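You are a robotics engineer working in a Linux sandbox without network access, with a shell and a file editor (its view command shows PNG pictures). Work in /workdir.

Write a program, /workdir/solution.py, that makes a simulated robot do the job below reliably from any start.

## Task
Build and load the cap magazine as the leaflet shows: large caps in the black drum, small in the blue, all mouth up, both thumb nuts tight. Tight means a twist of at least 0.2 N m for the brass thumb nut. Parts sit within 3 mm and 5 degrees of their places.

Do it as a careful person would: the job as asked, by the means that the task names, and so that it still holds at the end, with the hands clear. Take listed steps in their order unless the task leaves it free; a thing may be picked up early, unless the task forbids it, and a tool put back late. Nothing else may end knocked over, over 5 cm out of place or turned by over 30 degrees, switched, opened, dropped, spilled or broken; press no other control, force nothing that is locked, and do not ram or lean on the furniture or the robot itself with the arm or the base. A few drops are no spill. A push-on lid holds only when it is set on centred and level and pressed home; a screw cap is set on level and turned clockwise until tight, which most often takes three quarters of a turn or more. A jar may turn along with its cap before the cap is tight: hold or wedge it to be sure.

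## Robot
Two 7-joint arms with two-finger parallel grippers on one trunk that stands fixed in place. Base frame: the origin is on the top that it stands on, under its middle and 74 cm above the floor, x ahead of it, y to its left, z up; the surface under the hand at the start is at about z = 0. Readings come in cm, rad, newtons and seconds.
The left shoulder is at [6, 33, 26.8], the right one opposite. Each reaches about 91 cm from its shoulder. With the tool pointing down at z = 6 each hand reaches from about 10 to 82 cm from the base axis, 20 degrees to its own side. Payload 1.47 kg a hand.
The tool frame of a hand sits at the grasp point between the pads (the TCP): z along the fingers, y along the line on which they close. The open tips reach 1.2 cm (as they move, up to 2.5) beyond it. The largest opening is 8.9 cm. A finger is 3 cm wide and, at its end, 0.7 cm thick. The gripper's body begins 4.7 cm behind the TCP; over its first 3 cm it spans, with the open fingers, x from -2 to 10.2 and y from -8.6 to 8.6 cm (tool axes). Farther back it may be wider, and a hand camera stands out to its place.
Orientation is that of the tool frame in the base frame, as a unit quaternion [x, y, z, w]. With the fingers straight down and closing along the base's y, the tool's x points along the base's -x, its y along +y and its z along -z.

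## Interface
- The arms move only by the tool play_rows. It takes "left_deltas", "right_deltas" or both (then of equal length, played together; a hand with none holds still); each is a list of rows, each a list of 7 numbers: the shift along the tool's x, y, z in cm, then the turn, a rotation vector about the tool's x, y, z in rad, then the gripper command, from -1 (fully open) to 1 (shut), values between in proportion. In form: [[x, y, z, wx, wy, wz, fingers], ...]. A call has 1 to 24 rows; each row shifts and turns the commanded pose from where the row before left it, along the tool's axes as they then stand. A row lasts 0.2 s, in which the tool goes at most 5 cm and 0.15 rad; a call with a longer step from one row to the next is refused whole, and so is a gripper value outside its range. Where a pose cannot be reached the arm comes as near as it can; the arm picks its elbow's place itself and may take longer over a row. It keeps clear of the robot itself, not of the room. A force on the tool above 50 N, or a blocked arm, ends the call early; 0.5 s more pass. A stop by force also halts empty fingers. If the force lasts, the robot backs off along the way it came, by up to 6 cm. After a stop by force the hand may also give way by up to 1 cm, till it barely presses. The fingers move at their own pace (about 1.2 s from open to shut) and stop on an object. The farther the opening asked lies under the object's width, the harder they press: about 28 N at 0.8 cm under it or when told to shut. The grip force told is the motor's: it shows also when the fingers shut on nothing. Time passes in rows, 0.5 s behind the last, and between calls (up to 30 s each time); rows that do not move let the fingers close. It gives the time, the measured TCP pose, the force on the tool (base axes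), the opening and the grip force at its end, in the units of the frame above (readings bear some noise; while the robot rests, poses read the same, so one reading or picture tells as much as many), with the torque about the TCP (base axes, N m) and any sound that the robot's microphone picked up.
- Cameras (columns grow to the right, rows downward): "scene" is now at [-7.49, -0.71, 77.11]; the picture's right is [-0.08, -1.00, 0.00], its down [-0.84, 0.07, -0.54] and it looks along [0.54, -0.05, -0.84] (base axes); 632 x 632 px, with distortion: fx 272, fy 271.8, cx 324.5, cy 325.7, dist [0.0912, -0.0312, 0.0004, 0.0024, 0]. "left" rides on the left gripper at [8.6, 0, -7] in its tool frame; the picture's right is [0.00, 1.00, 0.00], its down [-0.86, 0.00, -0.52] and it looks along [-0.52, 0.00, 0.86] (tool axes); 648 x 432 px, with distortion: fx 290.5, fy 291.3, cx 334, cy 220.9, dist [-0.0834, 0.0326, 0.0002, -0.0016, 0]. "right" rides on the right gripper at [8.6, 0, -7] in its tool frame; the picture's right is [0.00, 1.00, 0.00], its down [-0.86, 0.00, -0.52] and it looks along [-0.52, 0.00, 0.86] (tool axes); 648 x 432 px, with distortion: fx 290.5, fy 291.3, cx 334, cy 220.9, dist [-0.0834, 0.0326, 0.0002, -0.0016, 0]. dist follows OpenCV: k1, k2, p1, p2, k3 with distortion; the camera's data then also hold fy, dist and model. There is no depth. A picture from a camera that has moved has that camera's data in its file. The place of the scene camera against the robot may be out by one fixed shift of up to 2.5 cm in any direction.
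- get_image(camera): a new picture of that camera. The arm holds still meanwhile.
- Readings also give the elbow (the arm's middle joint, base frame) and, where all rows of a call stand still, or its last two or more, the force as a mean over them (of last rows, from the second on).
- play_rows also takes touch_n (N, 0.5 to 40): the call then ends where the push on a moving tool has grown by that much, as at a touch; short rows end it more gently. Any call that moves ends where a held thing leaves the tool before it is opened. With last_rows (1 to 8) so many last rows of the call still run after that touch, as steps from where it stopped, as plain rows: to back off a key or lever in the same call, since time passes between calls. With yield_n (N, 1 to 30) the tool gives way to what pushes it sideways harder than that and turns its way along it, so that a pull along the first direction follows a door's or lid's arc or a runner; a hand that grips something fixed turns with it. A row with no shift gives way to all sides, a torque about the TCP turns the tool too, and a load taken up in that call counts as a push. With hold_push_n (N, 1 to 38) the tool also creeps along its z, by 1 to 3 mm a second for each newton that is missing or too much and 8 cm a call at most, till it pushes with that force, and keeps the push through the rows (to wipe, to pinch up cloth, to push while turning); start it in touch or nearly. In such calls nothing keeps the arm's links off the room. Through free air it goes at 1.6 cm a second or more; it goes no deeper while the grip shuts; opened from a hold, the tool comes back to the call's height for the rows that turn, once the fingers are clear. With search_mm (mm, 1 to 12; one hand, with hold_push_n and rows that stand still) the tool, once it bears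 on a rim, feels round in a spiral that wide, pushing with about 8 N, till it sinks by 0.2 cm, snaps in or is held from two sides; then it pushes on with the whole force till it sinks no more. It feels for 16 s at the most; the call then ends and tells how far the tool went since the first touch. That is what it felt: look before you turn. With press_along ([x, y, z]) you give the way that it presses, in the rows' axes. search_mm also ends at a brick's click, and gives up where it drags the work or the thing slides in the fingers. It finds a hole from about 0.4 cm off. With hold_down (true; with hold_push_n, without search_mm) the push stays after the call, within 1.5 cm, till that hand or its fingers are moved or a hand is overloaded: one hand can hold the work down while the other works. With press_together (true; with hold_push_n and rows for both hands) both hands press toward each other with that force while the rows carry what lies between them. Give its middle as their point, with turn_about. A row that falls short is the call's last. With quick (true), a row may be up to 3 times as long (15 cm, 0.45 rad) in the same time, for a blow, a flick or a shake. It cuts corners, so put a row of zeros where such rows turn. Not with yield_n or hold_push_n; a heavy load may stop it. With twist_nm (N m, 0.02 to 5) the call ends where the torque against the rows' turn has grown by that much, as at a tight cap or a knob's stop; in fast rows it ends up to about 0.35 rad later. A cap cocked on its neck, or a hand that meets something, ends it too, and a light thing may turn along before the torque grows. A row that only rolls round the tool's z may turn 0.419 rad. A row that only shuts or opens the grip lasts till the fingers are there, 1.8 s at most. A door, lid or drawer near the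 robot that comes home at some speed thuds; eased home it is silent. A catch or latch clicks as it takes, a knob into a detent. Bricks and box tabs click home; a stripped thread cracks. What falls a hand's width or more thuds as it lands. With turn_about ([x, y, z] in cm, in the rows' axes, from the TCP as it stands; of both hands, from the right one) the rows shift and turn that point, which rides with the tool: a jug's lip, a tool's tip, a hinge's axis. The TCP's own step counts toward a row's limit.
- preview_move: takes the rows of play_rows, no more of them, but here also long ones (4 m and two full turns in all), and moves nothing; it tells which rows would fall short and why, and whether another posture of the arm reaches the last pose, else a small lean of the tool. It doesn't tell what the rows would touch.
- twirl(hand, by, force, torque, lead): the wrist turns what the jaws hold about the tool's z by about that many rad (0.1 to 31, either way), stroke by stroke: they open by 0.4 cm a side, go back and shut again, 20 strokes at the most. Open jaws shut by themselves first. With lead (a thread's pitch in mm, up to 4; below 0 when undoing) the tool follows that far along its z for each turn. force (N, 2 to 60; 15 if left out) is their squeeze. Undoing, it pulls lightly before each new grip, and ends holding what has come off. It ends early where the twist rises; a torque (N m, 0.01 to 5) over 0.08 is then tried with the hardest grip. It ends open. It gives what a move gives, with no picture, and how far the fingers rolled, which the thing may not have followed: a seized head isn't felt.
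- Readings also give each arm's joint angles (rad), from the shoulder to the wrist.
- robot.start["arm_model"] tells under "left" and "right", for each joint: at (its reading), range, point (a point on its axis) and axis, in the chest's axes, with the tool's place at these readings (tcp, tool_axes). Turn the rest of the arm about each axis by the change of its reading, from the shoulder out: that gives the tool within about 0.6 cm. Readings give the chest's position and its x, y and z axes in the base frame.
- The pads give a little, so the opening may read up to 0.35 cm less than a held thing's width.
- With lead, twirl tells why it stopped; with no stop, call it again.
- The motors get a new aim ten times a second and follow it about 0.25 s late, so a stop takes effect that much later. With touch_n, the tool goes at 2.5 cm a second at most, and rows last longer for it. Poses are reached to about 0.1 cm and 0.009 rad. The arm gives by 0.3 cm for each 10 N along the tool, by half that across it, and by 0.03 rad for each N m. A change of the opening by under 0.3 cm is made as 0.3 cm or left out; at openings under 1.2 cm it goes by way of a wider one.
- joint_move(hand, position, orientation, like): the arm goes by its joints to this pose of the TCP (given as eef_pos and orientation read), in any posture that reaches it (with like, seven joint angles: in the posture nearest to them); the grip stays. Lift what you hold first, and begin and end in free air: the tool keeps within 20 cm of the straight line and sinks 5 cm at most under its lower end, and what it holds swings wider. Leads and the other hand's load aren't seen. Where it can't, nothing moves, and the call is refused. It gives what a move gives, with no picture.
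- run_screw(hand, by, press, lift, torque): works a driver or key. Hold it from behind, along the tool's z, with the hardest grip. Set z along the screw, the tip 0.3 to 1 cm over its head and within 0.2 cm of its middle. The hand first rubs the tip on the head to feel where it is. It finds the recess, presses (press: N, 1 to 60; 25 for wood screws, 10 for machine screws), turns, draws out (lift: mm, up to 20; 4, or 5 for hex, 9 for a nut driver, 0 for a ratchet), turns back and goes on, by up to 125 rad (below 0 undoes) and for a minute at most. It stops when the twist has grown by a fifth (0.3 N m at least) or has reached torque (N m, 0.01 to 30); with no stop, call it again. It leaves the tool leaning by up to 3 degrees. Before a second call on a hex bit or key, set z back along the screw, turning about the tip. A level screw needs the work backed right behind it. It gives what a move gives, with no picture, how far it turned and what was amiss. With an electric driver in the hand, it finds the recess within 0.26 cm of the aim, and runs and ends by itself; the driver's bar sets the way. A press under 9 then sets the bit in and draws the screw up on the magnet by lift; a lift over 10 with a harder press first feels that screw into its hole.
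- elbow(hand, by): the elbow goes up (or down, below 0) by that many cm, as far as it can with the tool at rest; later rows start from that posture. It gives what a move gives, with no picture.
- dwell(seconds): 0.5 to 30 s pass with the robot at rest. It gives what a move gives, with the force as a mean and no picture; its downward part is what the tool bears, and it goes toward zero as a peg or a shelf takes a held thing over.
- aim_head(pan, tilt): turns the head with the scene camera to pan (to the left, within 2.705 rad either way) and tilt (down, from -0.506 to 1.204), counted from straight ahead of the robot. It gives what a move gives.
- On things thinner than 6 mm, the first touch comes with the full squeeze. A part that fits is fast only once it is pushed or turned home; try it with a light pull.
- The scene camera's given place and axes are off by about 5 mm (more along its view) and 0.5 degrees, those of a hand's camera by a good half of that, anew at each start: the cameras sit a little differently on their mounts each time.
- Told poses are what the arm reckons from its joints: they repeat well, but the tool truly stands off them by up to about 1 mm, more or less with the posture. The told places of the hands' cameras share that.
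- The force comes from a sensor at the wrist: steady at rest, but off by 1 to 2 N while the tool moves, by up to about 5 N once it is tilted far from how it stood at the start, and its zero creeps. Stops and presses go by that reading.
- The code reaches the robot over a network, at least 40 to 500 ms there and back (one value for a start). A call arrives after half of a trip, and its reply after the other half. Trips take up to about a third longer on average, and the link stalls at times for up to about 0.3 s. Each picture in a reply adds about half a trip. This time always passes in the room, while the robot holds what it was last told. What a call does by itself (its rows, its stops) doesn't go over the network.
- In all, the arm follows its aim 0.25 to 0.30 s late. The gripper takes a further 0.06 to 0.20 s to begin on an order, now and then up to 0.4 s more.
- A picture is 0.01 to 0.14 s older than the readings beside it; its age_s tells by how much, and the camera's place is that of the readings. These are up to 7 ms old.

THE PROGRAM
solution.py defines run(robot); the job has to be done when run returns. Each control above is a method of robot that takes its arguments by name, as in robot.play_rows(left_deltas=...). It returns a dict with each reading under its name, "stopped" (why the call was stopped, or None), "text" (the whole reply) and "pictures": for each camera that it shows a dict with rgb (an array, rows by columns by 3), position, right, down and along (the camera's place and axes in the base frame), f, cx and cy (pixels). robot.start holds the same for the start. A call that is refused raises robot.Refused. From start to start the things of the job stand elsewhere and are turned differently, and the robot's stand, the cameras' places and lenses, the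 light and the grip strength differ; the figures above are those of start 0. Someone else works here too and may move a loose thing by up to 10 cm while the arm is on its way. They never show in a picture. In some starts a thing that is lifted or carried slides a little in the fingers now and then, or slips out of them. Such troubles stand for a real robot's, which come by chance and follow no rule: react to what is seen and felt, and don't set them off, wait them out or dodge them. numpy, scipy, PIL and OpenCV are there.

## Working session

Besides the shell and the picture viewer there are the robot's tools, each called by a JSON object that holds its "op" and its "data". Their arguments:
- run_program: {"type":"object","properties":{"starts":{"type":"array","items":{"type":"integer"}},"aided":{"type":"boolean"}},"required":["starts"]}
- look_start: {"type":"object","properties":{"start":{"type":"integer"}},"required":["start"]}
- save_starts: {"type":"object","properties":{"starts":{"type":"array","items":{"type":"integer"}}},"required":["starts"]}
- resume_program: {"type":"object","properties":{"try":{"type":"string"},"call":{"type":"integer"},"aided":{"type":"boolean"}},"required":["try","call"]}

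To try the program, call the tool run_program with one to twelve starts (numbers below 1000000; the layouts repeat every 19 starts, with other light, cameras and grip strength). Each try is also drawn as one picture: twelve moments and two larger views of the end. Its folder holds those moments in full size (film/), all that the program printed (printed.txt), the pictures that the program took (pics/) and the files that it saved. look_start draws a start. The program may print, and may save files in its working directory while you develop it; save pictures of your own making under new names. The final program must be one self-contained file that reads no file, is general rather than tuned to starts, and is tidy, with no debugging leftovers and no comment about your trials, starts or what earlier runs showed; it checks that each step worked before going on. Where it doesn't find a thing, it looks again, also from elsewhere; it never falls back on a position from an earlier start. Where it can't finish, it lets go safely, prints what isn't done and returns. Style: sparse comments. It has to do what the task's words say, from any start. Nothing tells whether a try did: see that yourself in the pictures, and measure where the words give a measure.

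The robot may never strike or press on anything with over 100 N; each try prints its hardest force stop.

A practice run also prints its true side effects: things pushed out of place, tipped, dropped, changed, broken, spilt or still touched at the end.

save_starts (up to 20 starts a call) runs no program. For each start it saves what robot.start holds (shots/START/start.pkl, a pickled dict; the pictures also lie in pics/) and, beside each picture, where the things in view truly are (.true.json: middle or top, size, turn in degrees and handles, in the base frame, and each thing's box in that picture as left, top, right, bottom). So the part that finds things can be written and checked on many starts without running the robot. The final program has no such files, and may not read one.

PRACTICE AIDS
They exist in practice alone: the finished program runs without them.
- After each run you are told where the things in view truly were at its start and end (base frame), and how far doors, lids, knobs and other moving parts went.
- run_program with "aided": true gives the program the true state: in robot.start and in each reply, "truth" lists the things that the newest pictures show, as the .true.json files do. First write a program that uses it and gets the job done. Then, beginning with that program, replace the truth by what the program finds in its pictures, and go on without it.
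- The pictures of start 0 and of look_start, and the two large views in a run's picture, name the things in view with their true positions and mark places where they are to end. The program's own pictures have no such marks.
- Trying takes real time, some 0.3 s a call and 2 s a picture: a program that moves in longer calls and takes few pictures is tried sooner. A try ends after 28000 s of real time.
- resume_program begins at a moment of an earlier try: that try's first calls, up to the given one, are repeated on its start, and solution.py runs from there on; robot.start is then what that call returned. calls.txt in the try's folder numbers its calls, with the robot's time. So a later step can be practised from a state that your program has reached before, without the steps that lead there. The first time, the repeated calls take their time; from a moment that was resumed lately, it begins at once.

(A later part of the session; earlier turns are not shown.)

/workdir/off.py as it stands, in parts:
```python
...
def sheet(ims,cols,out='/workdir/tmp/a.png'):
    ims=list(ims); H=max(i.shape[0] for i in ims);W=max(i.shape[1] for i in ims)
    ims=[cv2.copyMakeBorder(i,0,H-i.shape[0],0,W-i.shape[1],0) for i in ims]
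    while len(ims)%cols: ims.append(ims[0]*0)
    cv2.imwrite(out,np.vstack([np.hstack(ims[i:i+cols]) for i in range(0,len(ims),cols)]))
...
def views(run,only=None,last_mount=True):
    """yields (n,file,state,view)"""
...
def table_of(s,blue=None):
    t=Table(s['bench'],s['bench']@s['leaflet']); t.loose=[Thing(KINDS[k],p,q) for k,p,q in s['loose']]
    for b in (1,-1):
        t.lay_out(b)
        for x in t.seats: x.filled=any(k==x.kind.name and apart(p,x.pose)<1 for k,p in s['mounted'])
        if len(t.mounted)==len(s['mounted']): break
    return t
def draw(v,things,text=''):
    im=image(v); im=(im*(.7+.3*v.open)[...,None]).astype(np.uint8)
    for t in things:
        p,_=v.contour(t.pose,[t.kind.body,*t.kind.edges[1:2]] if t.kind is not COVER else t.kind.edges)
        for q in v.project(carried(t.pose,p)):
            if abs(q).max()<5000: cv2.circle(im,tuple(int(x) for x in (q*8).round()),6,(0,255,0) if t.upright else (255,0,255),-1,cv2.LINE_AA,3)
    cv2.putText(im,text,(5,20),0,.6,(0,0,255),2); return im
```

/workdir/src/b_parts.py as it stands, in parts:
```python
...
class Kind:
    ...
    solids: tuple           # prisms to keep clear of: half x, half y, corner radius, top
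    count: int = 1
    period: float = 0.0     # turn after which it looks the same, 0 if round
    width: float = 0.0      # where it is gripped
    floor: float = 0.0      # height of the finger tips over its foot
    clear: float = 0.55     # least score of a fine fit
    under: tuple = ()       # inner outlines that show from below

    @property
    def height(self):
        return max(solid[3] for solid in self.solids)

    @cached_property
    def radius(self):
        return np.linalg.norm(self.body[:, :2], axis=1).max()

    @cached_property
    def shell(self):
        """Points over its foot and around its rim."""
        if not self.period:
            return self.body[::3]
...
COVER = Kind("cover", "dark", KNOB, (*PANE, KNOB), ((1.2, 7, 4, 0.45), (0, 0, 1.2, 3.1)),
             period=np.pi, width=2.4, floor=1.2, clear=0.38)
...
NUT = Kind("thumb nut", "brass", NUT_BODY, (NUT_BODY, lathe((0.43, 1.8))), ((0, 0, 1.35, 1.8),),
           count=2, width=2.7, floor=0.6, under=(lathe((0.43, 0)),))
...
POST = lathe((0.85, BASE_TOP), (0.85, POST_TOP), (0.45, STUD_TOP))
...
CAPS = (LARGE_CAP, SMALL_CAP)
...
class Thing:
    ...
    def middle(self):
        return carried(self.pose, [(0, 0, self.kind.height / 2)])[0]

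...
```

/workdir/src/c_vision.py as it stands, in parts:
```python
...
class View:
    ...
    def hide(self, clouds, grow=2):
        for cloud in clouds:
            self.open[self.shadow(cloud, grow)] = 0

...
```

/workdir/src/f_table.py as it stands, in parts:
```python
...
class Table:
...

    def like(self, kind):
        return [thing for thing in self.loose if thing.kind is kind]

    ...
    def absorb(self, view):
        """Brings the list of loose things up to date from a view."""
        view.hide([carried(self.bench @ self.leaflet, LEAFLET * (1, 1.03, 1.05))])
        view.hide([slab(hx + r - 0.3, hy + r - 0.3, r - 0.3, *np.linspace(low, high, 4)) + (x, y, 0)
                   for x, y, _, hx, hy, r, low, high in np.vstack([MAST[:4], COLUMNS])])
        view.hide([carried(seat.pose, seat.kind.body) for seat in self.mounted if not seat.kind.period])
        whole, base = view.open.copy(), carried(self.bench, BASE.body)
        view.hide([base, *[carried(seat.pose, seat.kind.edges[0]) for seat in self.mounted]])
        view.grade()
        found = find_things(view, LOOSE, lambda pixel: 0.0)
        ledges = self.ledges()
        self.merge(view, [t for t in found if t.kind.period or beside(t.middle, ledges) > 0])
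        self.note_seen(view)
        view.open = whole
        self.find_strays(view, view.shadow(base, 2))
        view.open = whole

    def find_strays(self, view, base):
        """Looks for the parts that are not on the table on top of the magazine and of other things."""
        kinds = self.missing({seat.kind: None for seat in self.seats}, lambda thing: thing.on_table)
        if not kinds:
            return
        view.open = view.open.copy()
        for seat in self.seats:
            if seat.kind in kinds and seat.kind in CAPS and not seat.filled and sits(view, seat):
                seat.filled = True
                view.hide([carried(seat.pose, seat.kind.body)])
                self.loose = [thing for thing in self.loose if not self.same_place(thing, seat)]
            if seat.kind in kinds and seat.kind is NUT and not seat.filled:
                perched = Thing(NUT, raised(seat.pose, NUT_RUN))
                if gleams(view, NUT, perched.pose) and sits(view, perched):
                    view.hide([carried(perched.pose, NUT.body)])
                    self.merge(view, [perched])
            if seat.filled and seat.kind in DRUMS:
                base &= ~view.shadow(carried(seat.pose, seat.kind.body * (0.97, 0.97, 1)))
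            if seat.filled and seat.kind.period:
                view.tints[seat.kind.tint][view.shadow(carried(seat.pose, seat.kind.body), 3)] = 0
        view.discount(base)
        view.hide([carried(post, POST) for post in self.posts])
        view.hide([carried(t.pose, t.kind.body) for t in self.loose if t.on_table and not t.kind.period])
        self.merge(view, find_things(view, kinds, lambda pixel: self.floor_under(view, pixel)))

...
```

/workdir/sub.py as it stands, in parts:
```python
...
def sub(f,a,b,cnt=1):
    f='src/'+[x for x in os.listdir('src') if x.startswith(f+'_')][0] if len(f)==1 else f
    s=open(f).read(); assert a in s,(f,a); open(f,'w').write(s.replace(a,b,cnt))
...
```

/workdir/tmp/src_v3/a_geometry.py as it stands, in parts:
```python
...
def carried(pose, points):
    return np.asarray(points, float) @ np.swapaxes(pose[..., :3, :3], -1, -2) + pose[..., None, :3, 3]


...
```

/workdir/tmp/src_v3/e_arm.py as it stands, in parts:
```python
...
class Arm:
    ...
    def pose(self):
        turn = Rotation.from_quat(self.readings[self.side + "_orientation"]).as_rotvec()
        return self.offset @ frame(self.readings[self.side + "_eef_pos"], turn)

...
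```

```bash
cd /workdir && cat off.py && cat tmp/reg2.py && ls -t tmp | head -20 && grep -v "^\[" runs/021_start53/log.txt | cut -c1-200 | head -90
```

```text
# offline helpers
import sys, glob, json, pickle, numpy as np, cv2, time
def load(*names):
    g={}
    for f in sorted(glob.glob('/workdir/src/[a-y]_*.py')):
        exec(compile(open(f).read(),f,'exec'),g)
    return g
globals().update({k:v for k,v in load().items() if not k.startswith('__')})
def pic(f):
    d=json.load(open(f[:-4]+'.json')); d['rgb']=cv2.imread(f)[:,:,::-1].copy(); return d
def truth(f): return json.load(open(f[:-4]+'.true.json'))['things']
def image(v): return np.clip(np.exp(v.colour)-8,0,255).astype(np.uint8)[:,:,::-1].copy()
def crop(v,items,half=None,size=300,gain=1.0,text=''):
    """items: list of (pose,outlines,colour)"""
    uv=v.project(np.vstack([carried(items[0][0],o) for o in items[0][1]])); c=(uv.min(0)+uv.max(0))/2
    half=half or np.ptp(uv,axis=0).max()*.65+4; s=size/2/half
    M=np.array([[s,0,size/2-s*c[0]],[0,s,size/2-s*c[1]]])
    im=image(v).astype(np.float32); im*=(.7+.3*v.open)[...,None]
    im=cv2.warpAffine(np.clip(255*(im/255)**(1/gain),0,255).astype(np.uint8),M,(size,size),flags=cv2.INTER_CUBIC)
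    for T,outs,col in items:
        p,n=v.contour(T,outs)
        for q in (v.project(carried(T,p))-c)*s+size/2:
            if abs(q).max()<5000: cv2.circle(im,tuple(int(x) for x in (q*8).round()),8,col,-1,cv2.LINE_AA,3)
    for i,t in enumerate(text.split('\n')): cv2.putText(im,t,(3,13+14*i),0,.42,(255,255,255),3); cv2.putText(im,t,(3,13+14*i),0,.42,(0,0,0),1)
    return im
def sheet(ims,cols,out='/workdir/tmp/a.png'):
    ims=list(ims); H=max(i.shape[0] for i in ims);W=max(i.shape[1] for i in ims)
    ims=[cv2.copyMakeBorder(i,0,H-i.shape[0],0,W-i.shape[1],0) for i in ims]
    while len(ims)%cols: ims.append(ims[0]*0)
    cv2.imwrite(out,np.vstack([np.hstack(ims[i:i+cols]) for i in range(0,len(ims),cols)]))
np.set_printoptions(precision=2,suppress=True,linewidth=170)
KINDS={k.name:k for k in LOOSE}
NAMES={'large weld cap':LARGE_CAP,'small weld cap':SMALL_CAP,'brass thumb nut':NUT,'black drum':BLACK_DRUM,'blue drum':BLUE_DRUM,'clear cover':COVER,'large cap holder':HOLDER,'small cap holder':HOLDER}
def views(run,only=None,last_mount=True):
    """yields (n,file,state,view)"""
    d=glob.glob(f'/workdir/runs/{run}*')[0]; S=pickle.load(open(d+'/states.pkl','rb'))
    fs=[f for f in sorted(glob.glob(d+'/pics/*.png'),key=lambda f:int(f.split('/')[-1].split('_')[0])) if 'scene' not in f and '/000_' not in f]
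    fs=fs[-len(S):]
    mounts={s['side']:(s.get('offset',np.eye(4)),s['mount']) for s in S.values()}
    for (n,s),f in zip(S.items(),fs):
        if only is not None and n not in only: continue
        v=View(pic(f)); v.correct(*(mounts[s['side']] if last_mount else (s.get('offset',np.eye(4)),s['mount']))); v.hide([carried(s['pose'],c) for c in finger_clouds(s['width'])])
        yield n,f,s,v
def table_of(s,blue=None):
    t=Table(s['bench'],s['bench']@s['leaflet']); t.loose=[Thing(KINDS[k],p,q) for k,p,q in s['loose']]
    for b in (1,-1):
        t.lay_out(b)
        for x in t.seats: x.filled=any(k==x.kind.name and apart(p,x.pose)<1 for k,p in s['mounted'])
        if len(t.mounted)==len(s['mounted']): break
    return t
def draw(v,things,text=''):
    im=image(v); im=(im*(.7+.3*v.open)[...,None]).astype(np.uint8)
    for t in things:
        p,_=v.contour(t.pose,[t.kind.body,*t.kind.edges[1:2]] if t.kind is not COVER else t.kind.edges)
        for q in v.project(carried(t.pose,p)):
            if abs(q).max()<5000: cv2.circle(im,tuple(int(x) for x in (q*8).round()),6,(0,255,0) if t.upright else (255,0,255),-1,cv2.LINE_AA,3)
    cv2.putText(im,text,(5,20),0,.6,(0,0,255),2); return im
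# flat things: survey replay on logged views
import sys; sys.path.insert(0,'/workdir')
from off import *
import collections
for run in sys.argv[1:]:
  last=pickle.load(open(glob.glob(f'/workdir/runs/{run}*')[0]+'/states.pkl','rb')).popitem()[1]; C=collections.Counter()
  for n,f,s,v in views(run):
    if s.get('load') or not s['truth']: continue
    tb=table_of(s); tb.bench=last['bench']; tb.loose=[]; tb.absorb(v)
    for t in s['truth']:
        k=NAMES.get(t['name'])
        if k is None or not k.period: continue
        c=np.array(t['centre'])
        if any(x.kind is k for x in tb.mounted) or np.linalg.norm(c-place_of(v.eye))>45 or (c-place_of(v.eye))@v.eye[:3,2]<3: continue
        if v.sample(v.open,v.project(carried(frame(c*(1,1,0)),k.body))).mean()<.9: continue
        g=[x for x in tb.loose if x.kind is k and np.linalg.norm(x.middle[:2]-c[:2])<1]
        C[k.name,bool(g)]+=1
    for x in tb.loose:
        if x.kind.period and len(s['truth'])<16 and not any(NAMES.get(t['name']) is x.kind and np.linalg.norm(np.array(t['centre'][:2])-x.middle[:2])<1.5 for t in s['truth']): C['ghost',x.kind.name]+=1; print(n,x.kind.name,x.middle,round(x.quality,2))
  print(run,sorted(C.items(),key=str))
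a.png
mock_nut.txt
e_res.py
mk.sh
drop_body.py
mock.py
ed3.py
ed2.py
l1.py
ed1.py
n1.py
v1.py
mock_all.txt
src_v3
reg2.py
cv.py
e_big.py
m1.txt
tilt.py
o2
=== fill thumb nut [30.   -8.58  4.6 ] yaw -0.2 tilt 0.0
  absorb: [0, 0, 0, 2, 1, 0, 0] odd [] unseen 0
  plan thumb nut [16.94 -6.7   0.9 ] ('right', np.float64(0.48), '[16.94 -6.7   3.09] yaw 15.0 tilt 0.0', '')
  absorb: [0, 0, 0, 2, 1, 0, 0] odd [] unseen 0
  examine thumb nut [16.87 -6.71  0.  ] yaw -0.0 tilt 0.0 0.77 moved 0.06 TRUE brass thumb nut d=[13.13  9.31  4.6 ] dyaw 0.0 tilt 0
  plan thumb nut [16.87 -6.71  0.9 ] ('right', np.float64(0.39), '[16.87 -6.71  3.09] yaw 15.0 tilt 0.0', '')
  DROPPING thumb nut [2.5  0.99 0.  ]
  TROUBLE in advance: scripted drop
  absorb: [0, 0, 0, 2, 0, 0, 0] odd [] unseen 41
  absorb: [0, 0, 0, 2, 0, 0, 0] odd [] unseen 38
  absorb: [0, 0, 0, 2, 1, 0, 0] odd [('thumb nut', [32.6, -7.6, 5.4], 1.0, np.float64(0.4))] unseen 38
  plan thumb nut [32.59 -7.55  5.45] ('right', np.float64(9.01), '[32.59 -7.55  7.19] yaw -135.0 tilt 0.0', 'RESCUE w 2.70')
  absorb: [0, 0, 0, 2, 1, 0, 0] odd [('thumb nut', [32.6, -7.6, 5.4], 1.0, 0.0)] unseen 0
  examine thumb nut [32.57 -7.53  4.55] yaw -0.0 tilt 0.0 0.82 moved 0.0 TRUE brass thumb nut d=[-2.57 10.13  0.05] dyaw 0.0 tilt 0
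  plan thumb nut [32.57 -7.53  5.45] ('right', np.float64(8.92), '[32.57 -7.53  7.19] yaw -135.0 tilt 0.0', 'RESCUE w 2.70')
  free place -0.005999695864124253 [44.02 -2.03  0.  ] yaw -0.2 tilt 0.0
  absorb: [0, 0, 0, 2, 1, 0, 0] odd [] unseen 0
  plan thumb nut [44.14 -1.87  0.9 ] ('right', np.float64(0.04), '[44.14 -1.87  3.09] yaw -135.0 tilt 0.0', '')
  absorb: [0, 0, 0, 2, 1, 0, 0] odd [] unseen 0
  examine thumb nut [44.09 -1.93  0.  ] yaw -0.0 tilt 0.0 0.78 moved 0.08 TRUE brass thumb nut d=[-14.09   4.53   4.6 ] dyaw 0.0 tilt 0
  plan thumb nut [44.09 -1.93  0.9 ] ('right', np.float64(0.04), '[44.09 -1.93  3.09] yaw -135.0 tilt 0.0', '')
  DROPPING thumb nut [0.8 0.3 0. ]
  TROUBLE in advance: scripted drop
  absorb: [0, 0, 0, 2, 0, 0, 0] odd [] unseen 42
  absorb: [0, 0, 0, 2, 1, 0, 0] odd [('thumb nut', [31.2, -5.3, 5.9], 0.0, 0.39)] unseen 39
  plan thumb nut [31.21 -5.34  5.9 ] ('right', np.float64(12.95), '[31.21 -5.34  7.61] yaw -63.2 tilt 0.0', 'RESCUE w 1.80')
  absorb: [0, 0, 0, 2, 1, 0, 0] odd [('thumb nut', [31.5, -5.9, 5.9], 0.0, 0.29)] unseen 1
  examine thumb nut [30.38 -5.7   5.9 ] yaw 30.2 tilt 90.0 0.61 moved 0.05 TRUE brass thumb nut d=[-1.16  7.85 -0.4 ] dyaw 0.0 tilt 0
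  plan thumb nut [31.16 -5.25  5.9 ] ('right', np.float64(13.65), '[31.16 -5.25  7.61] yaw -59.8 tilt 0.0', 'RESCUE w 1.80')
  free place 0.0017352477736737517 [44.01 -5.93  1.35] yaw 89.7 tilt 89.8
  absorb: [0, 0, 0, 2, 1, 0, 0] odd [('thumb nut', [44.2, -5.0, 1.3], 0.0, 0.59)] unseen 1
  plan thumb nut [44.16 -4.97  1.35] ('right', np.float64(2.18), '[44.19 -2.91  2.61] yaw 89.1 tilt 61.9', 'RESCUE w 2.70')
  absorb: [0, 0, 0, 2, 1, 0, 0] odd [('thumb nut', [44.1, -5.0, 1.4], 0.0, 0.54)] unseen 1
  examine thumb nut [44.14 -5.8   1.35] yaw 90.4 tilt 90.0 0.65 moved 0.06 TRUE brass thumb nut d=[-14.14   7.5    4.15] dyaw 0.0 tilt 0
  plan thumb nut [44.14 -4.9   1.35] ('right', np.float64(1.12), '[44.12 -2.85  2.61] yaw 90.4 tilt 61.9', 'RESCUE w 2.70')
  free place 0.4858112800061007 [44.04  3.97  0.  ] yaw 105.2 tilt 0.0
  absorb: [0, 0, 0, 2, 1, 0, 0] odd [] unseen 1
  plan thumb nut [44.14  3.81  0.9 ] ('right', np.float64(0.02), '[44.14  3.81  3.09] yaw 150.0 tilt 0.0', '')
  absorb: [0, 0, 0, 2, 1, 0, 0] odd [] unseen 1
  examine thumb nut [44.14  3.93  0.  ] yaw -0.0 tilt 0.0 0.78 moved 0.11 TRUE brass thumb nut d=[-14.14  -1.33   4.6 ] dyaw 0.0 tilt 0
  plan thumb nut [44.14  3.93  0.9 ] ('right', np.float64(0.01), '[44.14  3.93  3.09] yaw 150.0 tilt 0.0', '')
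  DROPPING thumb nut [0. 0. 0.]
  TROUBLE in advance: scripted drop
  absorb: [0, 0, 0, 2, 1, 0, 0] odd [('thumb nut', [30.0, -8.6, 6.3], 1.0, 1.0)] unseen 41
  plan thumb nut [30.   -8.58  6.35] ('right', np.float64(0.03), '[30.   -8.58  8.54] yaw 149.8 tilt 0.0', '')
  absorb: [0, 0, 0, 2, 1, 0, 0] odd [('thumb nut', [30.0, -8.6, 6.3], 1.0, 1.0)] unseen 1
  examine thumb nut [30.1  -8.7   5.45] yaw -0.2 tilt 0.0 0.72 moved 0.16 TRUE brass thumb nut d=[-0.1  11.3  -0.85] dyaw 0.0 tilt 0
  plan thumb nut [30.1  -8.7   6.35] ('right', np.float64(0.0), '[30.1  -8.7   8.54] yaw 149.8 tilt 0.0', '')
  held thumb nut fit shift [ 0.    0.   -0.05] 0.0 TRUE brass thumb nut d=[-0.13 11.25 -0.85] dyaw 0.0 tilt 0
  confirm True ['TRUE brass thumb nut d=[-0.   11.18  0.  ] dyaw 0.0 tilt 0'] []
    gripped yaw -131.6 torque [0.07, 0.02, 0.01] gf 25.8
    tighten yaw -131.6 torque [0.11, 0.06, 0.14] gf 25.3
    tighten yaw -132.1 torque [0.06, -0.01, 0.33] gf 25.5
    undo yaw -132.2 torque [0.09, 0.0, 0.05] gf 25.8
    undo yaw -131.4 torque [0.11, 0.0, 0.04] gf 26.2
    undo yaw -130.5 torque [0.07, -0.05, 0.04] gf 26.2
    undo yaw -129.4 torque [0.09, -0.03, -0.07] gf 26.0
    undo yaw -128.9 torque [0.02, -0.01, -0.09] gf 26.2
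    undo yaw -128.2 torque [0.09, 0.01, -0.15] gf 26.1
    undo yaw -127.3 torque [0.12, 0.03, -0.12] gf 25.9
    undo yaw -126.6 torque [0.13, 0.0, -0.22] gf 25.9
    undo yaw -125.6 torque [0.08, 0.05, -0.2] gf 26.0
    undo yaw -125.0 torque [0.13, 0.01, -0.25] gf 25.3
    undo yaw -124.2 torque [0.06, -0.05, -0.3] gf 26.0
    undo yaw -123.0 torque [0.02, -0.06, -0.27] gf 26.0
    undo yaw -119.5 torque [0.04, 0.01, -0.15] gf 25.7
    undo yaw -116.0 torque [0.06, 0.01, -0.14] gf 26.1
    undo yaw -112.4 torque [0.09, 0.02, -0.09] gf 25.7
    undo yaw -109.0 torque [0.12, 0.02, -0.09] gf 26.2
    undo yaw -105.6 torque [0.05, 0.01, -0.08] gf 25.6
    undo yaw -102.2 torque [0.11, 0.03, -0.04] gf 25.8
    undo yaw -98.5 torque [0.11, -0.02, -0.02] gf 25.6
    undo yaw -95.3 torque [0.06, 0.0, -0.01] gf 25.7
    undo yaw -91.9 torque [0.03, 0.03, -0.01] gf 26.0
    undo yaw -88.1 torque [0.09, 0.01, -0.02] gf 25.9
```

```bash
cd /workdir && cat tmp/mock.py && cat sub.py
```

```text
# kinematic mock: python tmp/mock.py layouts(comma) [drop probability] [seed] [v]
import sys, pickle, glob, time, traceback, io, os
import numpy as np
G={}
for f in sorted(glob.glob('/workdir/src/[a-y]_*.py')): exec(compile(open(f).read(),f,'exec'),G)
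globals().update({k:v for k,v in G.items() if not k.startswith('__')})
np.set_printoptions(precision=2,suppress=True,linewidth=170)
L=pickle.load(open('/workdir/tmp/layouts.pkl','rb')); KINDS={k.name:k for k in LOOSE}
V=len(sys.argv)>4
def say(*a):
    if V: print(*a)
GRAY=np.full((432,648,3),(120,130,135),np.uint8)
class Robot:
    class Refused(Exception): pass
    def __init__(s,n,p,seed):
        st=pickle.load(open(f'/workdir/shots/{n}/start.pkl','rb')); st.pop('pictures',None)
        s.start=st; s.p=p; s.rng=np.random.default_rng(seed+100*n); s.t=0; s.calls=0
        s.kin={h:Arm(s,h,{}) for h in SHOULDERS}
        s.q={h:np.array(st[h+'_joint angles']) for h in SHOULDERS}; s.w={h:8.8 for h in SHOULDERS}
        s.world=Table(L[n]['bench'],L[n]['leaflet']); s.world.loose=[Thing(KINDS[k],P.copy()) for k,P in L[n]['things']]; s.world.lay_out(1)
        s.held=None; s.events=[]; s.mingap=9; s.cpu=time.process_time(); s.think=0
    def tool(s,h): return s.kin[h].chain(s.q[h])[2]
    def reply(s,stopped=None,**more):
        out=dict(stopped=stopped,time_s=s.t,**more); s.calls+=1; s.t+=0.5
        for h in SHOULDERS:
            T=s.tool(h); out.update({h+'_eef_pos':place_of(T).tolist(),h+'_orientation':Rotation.from_matrix(T[:3,:3]).as_quat().tolist(),h+'_width':s.w[h],h+'_joint angles':s.q[h].tolist()})
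        s.cpu=time.process_time(); return out
    def enter(s): s.think+=time.process_time()-s.cpu
    def check(s,h,path):
        o='left' if h=='right' else 'right'
        ob=np.array([(x,y,0,0,0,r,z-r,z+r) for x,y,z,r in s.kin[o].balls(s.q[o],8.8) if r>1.5])
        g=Mover.gaps(s.kin[h],path,s.w[h],np.vstack([s.world.obstacles(),ob])).min()
        if g<-0.12 and s.held is None or g<-0.5: s.events.append(f'COLLISION {g:.2f} {h} at {place_of(s.tool(h))}'); say(s.events[-1])
    def settle(s,th,fell=False):
        for seat in s.world.seats:
            if seat.kind is th.kind and not seat.filled and apart(seat.pose,th.pose)<.25 and th.pose[2,3]<seat.mouth and th.upright: seat.filled=True; return
        c=th.middle; k=th.kind
        if fell: c=c+np.r_[s.rng.normal(0,1.2,2),0]
        how=s.rng.integers(3) if fell and k is NUT else -1
        if how==2: th.pose=frame(th.middle)@pitched(np.pi)@frame((0,0,-.9))
        if how==0: th.pose=frame(th.middle)@frame((0,0,-.9))
        if fell and k in CAPS or how==1 or abs(th.pose[2,2])<.5:
            hd=s.rng.uniform(0,7) if fell else np.arctan2(th.pose[1,2],th.pose[0,2]); P=frame((0,0,k.radius))@yawed(hd)@pitched(np.pi/2)@frame((0,0,-k.height/2))
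        elif th.pose[2,2]>0: P=yawed(yaw_of(th.pose))
        else: P=frame((0,0,k.height))@pitched(np.pi)
        for i in range(300):
            at=c*(1,1,0)+np.r_[s.rng.normal(0,.05*i,2),0]; pts=carried(frame(at)@P,k.shell)
            if beside(pts,s.world.obstacles()).min()>(.05 if fell else -.1): th.pose=frame(at)@P; break
            if k in CAPS and beside(at,prisms_of(BASE,s.world.bench))<0 and beside(pts,[p for m in s.world.mounted for p in prisms_of(m.kind,m.pose)]+[(*place_of(p)[:2],0,0,0,.8,0,0) for p in s.world.posts]).min()>0.05:
                th.pose=frame(at+1.4*UP)@P; break
        if not fell and i>0: s.events.append(f'bad set-down {k.name}')
        s.world.loose.append(th)
    def fingers(s,h,g):
        want=4.44*(1-g)-.04; T=s.tool(h)
        if s.held and s.held[0]==h:
            if want>s.w[h]+.1: th=s.held[1]; th.pose=T@s.held[2]; s.held=None; s.settle(th); s.w[h]=want; s.t+=.5
            return
        if want<s.w[h]-.1:
            for th in s.world.loose:
                m=carried(np.linalg.inv(T),[th.middle])[0]
                if abs(m[0])<2.3 and abs(m[1])<.5 and -1<m[2]<3.6:
                    wd=th.kind.height if abs(dot(th.pose[:3,2],T[:3,1]))>.7 else th.kind.width
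                    if want<wd: s.world.loose.remove(th); s.held=(h,th,np.linalg.inv(T)@th.pose); s.w[h]=wd-.03; s.t+=.7; s.fuse=s.rng.integers(2,14) if s.rng.random()<s.p and th.kind.name in os.environ.get('ONLY',th.kind.name) else -1; return
        s.t+=abs(want-s.w[h])/7; s.w[h]=want
    def slip(s,h):
        if s.held and s.held[0]==h:
            s.fuse-=1
            if s.fuse==0:
                th=s.held[1]; th.pose=s.tool(h)@s.held[2]; s.held=None; s.settle(th,True); s.w[h]=th.kind.width-.9; s.events.append('drop '+th.kind.name); say('   DROP',th.kind.name,th.middle); return True
    def play_rows(s,left_deltas=None,right_deltas=None,**o):
        s.enter(); h='left' if left_deltas else 'right'; rows=np.array(left_deltas or right_deltas)
        if len(rows)>24 or np.linalg.norm(rows[:,:3],axis=1).max()>5 or np.linalg.norm(rows[:,3:6],axis=1).max()>.15: raise s.Refused('row too long')
        T=s.tool(h); path=[]; stopped=None
        for r in rows:
            s.fingers(h,r[6]); new=T@frame(r[:3],r[3:6]); s.t+=max(.2,np.linalg.norm(r[:3])/2.5*('touch_n' in o))
            if 'touch_n' in o and s.held and Thing(s.held[1].kind,new@s.held[2]).bottom<-.12: stopped='force on the tool changed'; break
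            q=s.kin[h].track(s.q[h],np.concatenate([line(T,new,1.0),[new]]))
            if q is None: s.events.append(f'SHORT {h} {place_of(new)}'); say(s.events[-1]); break
            s.q[h]=q[-1]; T=new; path.append(q[-1])
            if np.linalg.norm(r[:3])>.3 and s.slip(h): stopped='the held thing left the tool'; break
        if path: s.check(h,np.array(path))
        return s.reply(stopped)
    def joint_move(s,hand,position,orientation,like):
        s.enter(); goal=frame(position,Rotation.from_quat(orientation).as_rotvec()); q=s.kin[hand].track(np.array(like),[goal]*4)
        if q is None or s.rng.random()<.03: raise s.Refused('no way')
        if s.table_known: s.check(hand,np.linspace(s.q[hand],q[-1],20))
        s.t+=1+abs(q[-1]-s.q[hand]).max(); s.q[hand]=q[-1]; return s.reply()
    table_known=False
    def preview_move(s,**k): s.t+=.4; return dict(text='ok')
    def twirl(s,hand,by,**o):
        s.enter(); T=s.tool(hand); s.q[hand]=s.kin[hand].track(s.q[hand],[raised(T,4.6-(T@s.held[2])[2,3])]*3)[-1]
        s.fingers(hand,.07); s.t+=130; return s.reply('the twist at the wrist rose')
    def get_image(s,camera):
        s.enter(); E=s.tool(camera)@frame(CAMERA); R=E[:3,:3]; s.t+=.3
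        return s.reply(pictures={camera:dict(rgb=GRAY,f=290.,fy=290.,cx=330.,cy=220.,dist=[0]*5,position=place_of(E),right=R@(0,1,0),down=R@unit(np.array((-.86,0,-.52))),along=R@unit(np.array((-.52,0,.86))))})
R=None
def visible(view,t):
    ray=t.middle-place_of(view.eye)
    return np.linalg.norm(ray)<52 and ray@view.eye[:3,2]>3 and view.sample(view.open,view.project(carried(t.pose,t.kind.body))).mean()>.6
G['find_things']=lambda view,kinds,floor:[Thing(t.kind,t.pose.copy(),.6) for t in R.world.loose if t.kind in kinds and visible(view,t) and floor(view.project(t.middle)) is not None and (floor(view.project(t.middle))>0)!=t.on_table]
def fake_refine(view,thing):
    c=[t for t in R.world.loose if t.kind is thing.kind and np.linalg.norm(t.middle-thing.middle)<.3]
    return (c[0].pose.copy(),.8) if c else (thing.pose,.1)
G['gleams']=lambda *a:False
G['find_leaning']=lambda views,kind,near:next((Thing(kind,t.pose.copy(),.7) for t in R.world.loose if t.kind is kind),Thing(kind,frame(near),0))
G['refine']=fake_refine; G['fit_held']=lambda v,k,p:p
G['sits']=lambda v,seat,*a:any(s.filled and s.kind is seat.kind and apart(s.pose,seat.pose)<.1 for s in R.world.seats)
View.discount=lambda s,o:None
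Table.is_gone=staticmethod(lambda view,t:visible(view,t) and not any(x.kind is t.kind and np.linalg.norm(x.middle-t.middle)<.5 for x in R.world.loose))
def fb(s): R.table_known=True; return Table(R.world.bench,R.world.bench@R.world.leaflet)
Surveyor.find_bench=fb; Surveyor.read_labels=lambda s,v:1
View.fit=lambda s,pose,*a,**k:(pose,.9,1)
G['find_screws']=lambda v,b:[(i,p) for i,p in enumerate(carried(b,SCREWS))]
G['calibrate']=lambda sights,b:(b,{h:(np.eye(4),np.eye(4)) for h in SHOULDERS},.1)
def trace(cls,name,f):
    old=getattr(cls,name)
    def g(*a,**k):
        r=old(*a,**k); f(r,*a); return r
    setattr(cls,name,g)
PL=[]
trace(Handler,'take',lambda r,j,th,*a:(PL.append((r.cost,th.kind.name,r.end is None)),say(f't={R.t:.0f} take',th.kind.name,th.middle,r.arm.side,f'cost {r.cost:.1f} tilt {np.degrees(np.arccos(min(1,-r.grasp[2,2]))):.0f}','RESCUE %.1f'%r.width if r.end is None else '')))
_init=Trouble.__init__
def ti(s,m): _init(s,m); say('   trouble:',m)
Trouble.__init__=ti
def one(n,p,seed):
    global R
    R=Robot(n,p,seed); job=Assembler(R); PL.clear(); t0=time.time()
    try: job.work()
    except Trouble as e: job.troubles.append('FATAL '+str(e))
    except Exception: traceback.print_exc()
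    job.withdraw()
    import collections
    print(n,'OK  ' if all(s.filled for s in R.world.seats) else 'FAIL '+str([s.kind.name for s in R.world.seats if not s.filled][:1]),f't={R.t:.0f} think={R.think:.0f} calls={R.calls} takes={len(PL)} rescues={sum(p[2] for p in PL)} maxcost={max([p[0] for p in PL] or [0]):.1f}',dict(collections.Counter(t[:50] for t in job.troubles if 'left the tool' not in t)),[e for e in R.events if not e.startswith('drop')][:4],'drops',sum(e.startswith('drop') for e in R.events),flush=True)
    return job
if __name__=='__main__':
    ns=range(19) if sys.argv[1]=='all' else [int(x) for x in sys.argv[1].split(',')]
    for n in ns: one(n,float(sys.argv[2]) if len(sys.argv)>2 else 0,int(sys.argv[3]) if len(sys.argv)>3 else 0)
import os; os.chdir('/workdir')
def sub(f,a,b,cnt=1):
    f='src/'+[x for x in os.listdir('src') if x.startswith(f+'_')][0] if len(f)==1 else f
    s=open(f).read(); assert a in s,(f,a); open(f,'w').write(s.replace(a,b,cnt))
def cut(f,a,b,new):
    """replace from the start of a up to the start of b"""
    f='src/'+[x for x in os.listdir('src') if x.startswith(f+'_')][0] if len(f)==1 else f
    s=open(f).read(); i=s.index(a); j=s.index(b,i+1) if b else len(s); open(f,'w').write(s[:i]+new+s[j:])
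```

```bash
cd /workdir && python - <<'E'
from sub import *
sub('f','''        view.hide([carried(seat.pose, seat.kind.body) for seat in self.mounted if not seat.kind.period])
''','''        exposed = (NUT,) if self.covered else CAPS
        view.hide([carried(seat.pose, seat.kind.body) for seat in self.mounted if seat.kind in exposed])
''')
sub('f','''    def like(self, kind):''','''    @property
    def covered(self):
        return any(seat.kind is COVER for seat in self.mounted)

    def like(self, kind):''')
sub('f','''        view.hide([carried(post, POST) for post in self.posts])
''','''        if self.covered:
            view.tints["metal"] = view.tints["brass"]
        else:
            view.hide([carried(post, POST) for post in self.posts])
''')
E
cat > tmp/n2.py <<'E'
import sys; sys.path.insert(0,'/workdir')
from off import *
ims=[]
for n,f,s,v in views('021'):
    if s['load']: continue
    tb=table_of(s); tb.loose=[t for t in tb.loose if t.kind is not NUT]
    tb.absorb(v)
    nuts=tb.like(NUT)
    print(n,[(t.middle.round(1).tolist(),round(t.pose[2,2],1),round(t.quality,2)) for t in nuts],'| true',[(t['centre'],t['tilt']) for t in s['truth'] if 'nut' in t['name']])
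    ims.append(cv2.resize(draw(v,nuts,str(n)),None,fx=.6,fy=.6))
sheet(ims,4)
E
python tmp/n2.py
```

```text
2 [([16.9, -6.7, 0.9], np.float64(1.0), np.float64(0.69))] | true [([30.0, 2.6, 5.5], 0)]
5 [([16.9, -6.7, 0.9], np.float64(1.0), 0.75)] | true [([30.0, 2.6, 5.5], 0)]
18 [([32.6, -7.6, 5.4], np.float64(1.0), 0.88)] | true [([30.0, 2.6, 5.5], 0)]
20 [([32.5, -7.6, 5.4], np.float64(1.0), 0.61)] | true [([30.0, 2.6, 5.5], 0)]
22 [([32.6, -7.5, 5.4], np.float64(1.0), np.float64(0.78))] | true [([30.0, 2.6, 5.5], 0)]
25 [([32.6, -7.5, 5.4], np.float64(1.0), 0.53)] | true [([30.0, 2.6, 5.5], 0)]
36 [([44.1, -1.9, 0.9], np.float64(1.0), 0.79)] | true [([30.0, 2.6, 5.5], 0)]
38 [([44.1, -1.9, 0.9], np.float64(1.0), 0.79)] | true [([30.0, 2.6, 5.5], 0)]
51 [([31.3, -5.4, 5.9], np.float64(0.0), 0.55)] | true [([30.0, 2.6, 5.5], 0)]
53 [([31.4, -5.6, 5.9], np.float64(0.0), 0.56)] | true [([30.0, 2.6, 5.5], 0)]
56 [([31.2, -5.3, 5.9], np.float64(0.0), 0.48)] | true [([30.0, 2.6, 5.5], 0)]
67 [([44.2, -5.0, 1.3], np.float64(0.0), 0.59)] | true [([30.0, 2.6, 5.5], 0)]
72 [([44.1, -5.0, 1.4], np.float64(0.0), 0.54)] | true [([30.0, 2.6, 5.5], 0)]
83 [([44.1, 3.8, 0.9], np.float64(1.0), 0.79)] | true [([30.0, 2.6, 5.5], 0)]
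85 [([44.1, 3.9, 0.9], np.float64(1.0), 0.75)] | true [([30.0, 2.6, 5.5], 0)]
97 [([30.0, -8.6, 6.3], np.float64(1.0), 1.0)] | true [([30.0, 2.6, 5.5], 0)]
100 [([30.0, -8.6, 6.3], np.float64(1.0), 1.0)] | true [([30.0, 2.6, 5.5], 0)]
115 [] | true [([30.0, 2.6, 5.5], 0)]
```

```bash
cd /workdir && cat tmp/mock_nut.txt | cut -c1-220 | head -30; for s in 0 1; do ONLY="thumb nut" python tmp/mock.py 1 0.75 $s v | tail -40 | cut -c1-200 > tmp/o$s & done; wait; tail -32 tmp/o0; echo; tail -5 tmp/o1
```

```text
t=331 take cover [47.7  14.    1.55] right cost 0.0 tilt 0 
t=350 take thumb nut [ 36.5 -14.4   0.9] right cost 0.2 tilt 0 
   DROP thumb nut [46.74 -8.4   1.35]
   trouble: the held thing left the tool
t=366 take thumb nut [ 46.99 -22.53   0.9 ] right cost 0.1 tilt 0 
t=515 take thumb nut [46.74 -8.4   1.35] right cost 15.3 tilt 0 RESCUE 1.8
   DROP thumb nut [ 50.81 -21.73   1.35]
t=537 take thumb nut [ 50.81 -21.73   1.35] left cost 1.0 tilt 62 RESCUE 2.7
t=562 take thumb nut [ 52.49 -22.24   0.9 ] right cost 0.0 tilt 0 
   DROP thumb nut [ 53.39 -22.53   0.9 ]
   trouble: the held thing left the tool
t=577 take thumb nut [ 53.39 -22.53   0.9 ] right cost 0.0 tilt 0 
0 OK   t=724 think=23 calls=314 takes=21 rescues=2 maxcost=15.3 {} [] drops 3
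t=330 take cover [ 44.6  -17.6    1.55] right cost 0.3 tilt 0 
t=348 take thumb nut [ 16.4 -11.    0.9] right cost 1.1 tilt 0 
   DROP thumb nut [ 30.7  -32.55   1.35]
   trouble: the held thing left the tool
t=366 take thumb nut [ 13.46 -22.84   0.9 ] right cost 10.2 tilt 32 RESCUE 2.7
   DROP thumb nut [ 12.59 -22.16   1.35]
COLLISION -0.59 right at [ 14.1  -21.74   5.85]
   trouble: the held thing left the tool
t=388 take thumb nut [ 12.59 -22.16   1.35] right cost 13.9 tilt 32 RESCUE 2.7
   DROP thumb nut [ 21.4  -13.95   0.9 ]
   trouble: the held thing left the tool
   trouble: joint_move was refused: no way
t=408 take thumb nut [ 21.4  -13.95   0.9 ] right cost 14.5 tilt 32 RESCUE 2.7
t=435 take thumb nut [41.2   3.87  1.35] right cost 1.0 tilt 62 RESCUE 2.7
   DROP thumb nut [40.39  5.11  0.9 ]
   trouble: the held thing left the tool
t=451 take thumb nut [40.39  5.11  0.9 ] right cost 10.0 tilt 32 RESCUE 2.7
t=214 take small cap [ 35.71 -35.32   0.8 ] right cost 0.5 tilt 0 
t=233 take small cap [18.8  -2.93  0.8 ] right cost 0.7 tilt 0 
t=251 take small cap [ 39.  -34.8   0.8] right cost 0.5 tilt 0 
t=270 take small cap [ 21.8 -32.8   0.8] right cost 2.3 tilt 32 
t=288 take small cap [ 18.06 -37.23   0.8 ] right cost 2.6 tilt 32 
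t=306 take small cap [ 28.5 -31.6   0.8] right cost 5.2 tilt 40 
t=330 take cover [ 44.6  -17.6    1.55] right cost 0.3 tilt 0 
t=348 take thumb nut [ 16.4 -11.    0.9] right cost 1.1 tilt 0 
   DROP thumb nut [ 22.13 -13.25   1.35]
   trouble: the held thing left the tool
t=365 take thumb nut [ 13.46 -22.84   0.9 ] right cost 10.2 tilt 32 RESCUE 2.7
   DROP thumb nut [ 10.14 -17.12   0.9 ]
   trouble: the held thing left the tool
t=384 take thumb nut [ 10.14 -17.12   0.9 ] right cost 10.0 tilt 32 RESCUE 2.7
t=411 take thumb nut [41.2   3.87  1.35] right cost 1.0 tilt 62 RESCUE 2.7
t=430 take thumb nut [ 44.05 -14.15   0.9 ] right cost 0.4 tilt 0 
   DROP thumb nut [ 38.6 -18.8   0.9]
   trouble: the held thing left the tool
t=446 take thumb nut [ 38.6 -18.8   0.9] right cost 10.4 tilt 40 RESCUE 2.7
   DROP thumb nut [ 40.07 -18.23   0.9 ]
   trouble: the held thing left the tool
t=461 take thumb nut [ 40.07 -18.23   0.9 ] right cost 0.5 tilt 0 
   trouble: the fingers did not close well on a thumb nut
t=618 take thumb nut [ 22.13 -13.25   1.35] right cost 16.8 tilt 0 RESCUE 1.8
t=641 take thumb nut [44.2   3.85  1.35] right cost 1.0 tilt 62 RESCUE 2.7
   DROP thumb nut [45.28 -4.88  0.9 ]
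   trouble: the held thing left the tool
t=657 take thumb nut [45.28 -4.88  0.9 ] right cost 10.0 tilt 32 RESCUE 2.7
   trouble: joint_move was refused: no way
t=682 take thumb nut [41.2   3.87  1.35] right cost 1.0 tilt 62 RESCUE 2.7
t=701 take thumb nut [ 44.05 -14.15   0.9 ] right cost 0.1 tilt 0 
1 OK   t=847 think=66 calls=388 takes=27 rescues=8 maxcost=16.8 {'the fingers did not close well on a thumb nut': 1} [] drops 5

t=727 take thumb nut [44.18  0.85  1.35] left cost 1.0 tilt 62 RESCUE 2.7
   DROP thumb nut [46.9  -3.08  0.9 ]
   trouble: the held thing left the tool
t=741 take thumb nut [46.9  -3.08  0.9 ] left cost 0.0 tilt 0 
1 OK   t=891 think=51 calls=422 takes=31 rescues=9 maxcost=11.6 {} ['COLLISION -0.23 left at [47.53 -2.21  5.89]'] drops 10
```

```bash
cd /workdir && sed -n 30,62p tmp/mock_nut.txt | cut -c1-220; grep -n "FAIL\|OK " tmp/mock_nut.txt | cut -c1-250
```

```text
t=451 take thumb nut [40.39  5.11  0.9 ] right cost 10.0 tilt 32 RESCUE 2.7
   DROP thumb nut [41.22  2.17  1.35]
   trouble: the held thing left the tool
   trouble: joint_move was refused: no way
t=480 take thumb nut [41.22  2.17  1.35] left cost 1.3 tilt 62 RESCUE 2.7
t=502 take thumb nut [ 47.03 -17.18   0.9 ] left cost 0.0 tilt 0 
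   DROP thumb nut [ 44.96 -17.35   0.9 ]
   trouble: the held thing left the tool
t=516 take thumb nut [ 44.96 -17.35   0.9 ] left cost 0.0 tilt 0 
   trouble: the fingers did not close well on a thumb nut
   DROP thumb nut [ 31.12 -32.26   1.35]
COLLISION -0.49 left at [ 30.72 -32.42   6.22]
   trouble: the held thing left the tool
   trouble: the thumb nut is not where it was
   trouble: the fingers did not close well on a thumb nut
   trouble: the thumb nut is not where it was
   trouble: joint_move was refused: no way
   trouble: there is no free way
   trouble: there is no place to look from
   trouble: there is no free way
1 FAIL ['thumb nut'] t=816 think=77 calls=431 takes=24 rescues=6 maxcost=14.5 {'the fingers did not close well on a thumb nut': 2, 'the thumb nut is not where it was': 2, 'there is no free way': 2, 'there is no place to 
   trouble: joint_move was refused: no way
t=320 take cover [ 50.6  -11.4    1.55] right cost 0.0 tilt 0 
   trouble: joint_move was refused: no way
   trouble: joint_move was refused: no way
t=348 take thumb nut [ 22.  -26.1   0.9] left cost 2.6 tilt 0 
   DROP thumb nut [ 43.71 -19.38   1.35]
   trouble: the held thing left the tool
t=365 take thumb nut [ 19.4 -33.3   0.9] left cost 10.1 tilt 32 RESCUE 2.7
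   DROP thumb nut [ 18.23 -14.69   1.35]
   trouble: the held thing left the tool
t=385 take thumb nut [ 43.71 -19.38   1.35] left cost 12.1 tilt 11 RESCUE 2.7
t=403 take thumb nut [ 49.05 -12.02   1.35] left cost 1.0 tilt 62 RESCUE 2.7
13:0 OK   t=724 think=23 calls=314 takes=21 rescues=2 maxcost=15.3 {} [] drops 3
50:1 FAIL ['thumb nut'] t=816 think=77 calls=431 takes=24 rescues=6 maxcost=14.5 {'the fingers did not close well on a thumb nut': 2, 'the thumb nut is not where it was': 2, 'there is no free way': 2, 'there is no place to look from': 1} ['COLLISION 
84:2 OK   t=914 think=29 calls=428 takes=30 rescues=9 maxcost=12.1 {'the thumb nut has left the fingers': 2} ['COLLISION -0.65 right at [ 52.61 -14.12   3.27]'] drops 7
97:8 OK   t=686 think=18 calls=292 takes=19 rescues=1 maxcost=11.3 {'there is no place to look from': 1} [] drops 2
120:12 OK   t=783 think=27 calls=347 takes=24 rescues=4 maxcost=23.2 {} [] drops 6
128:15 OK   t=695 think=24 calls=292 takes=19 rescues=1 maxcost=11.5 {'the thumb nut has left the fingers': 1} [] drops 1
151:16 OK   t=817 think=25 calls=364 takes=25 rescues=4 maxcost=11.7 {} ['COLLISION -0.67 left at [51.    2.58  7.29]'] drops 5
160:9 OK   t=700 think=17 calls=291 takes=19 rescues=1 maxcost=3.4 {} [] drops 1
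```

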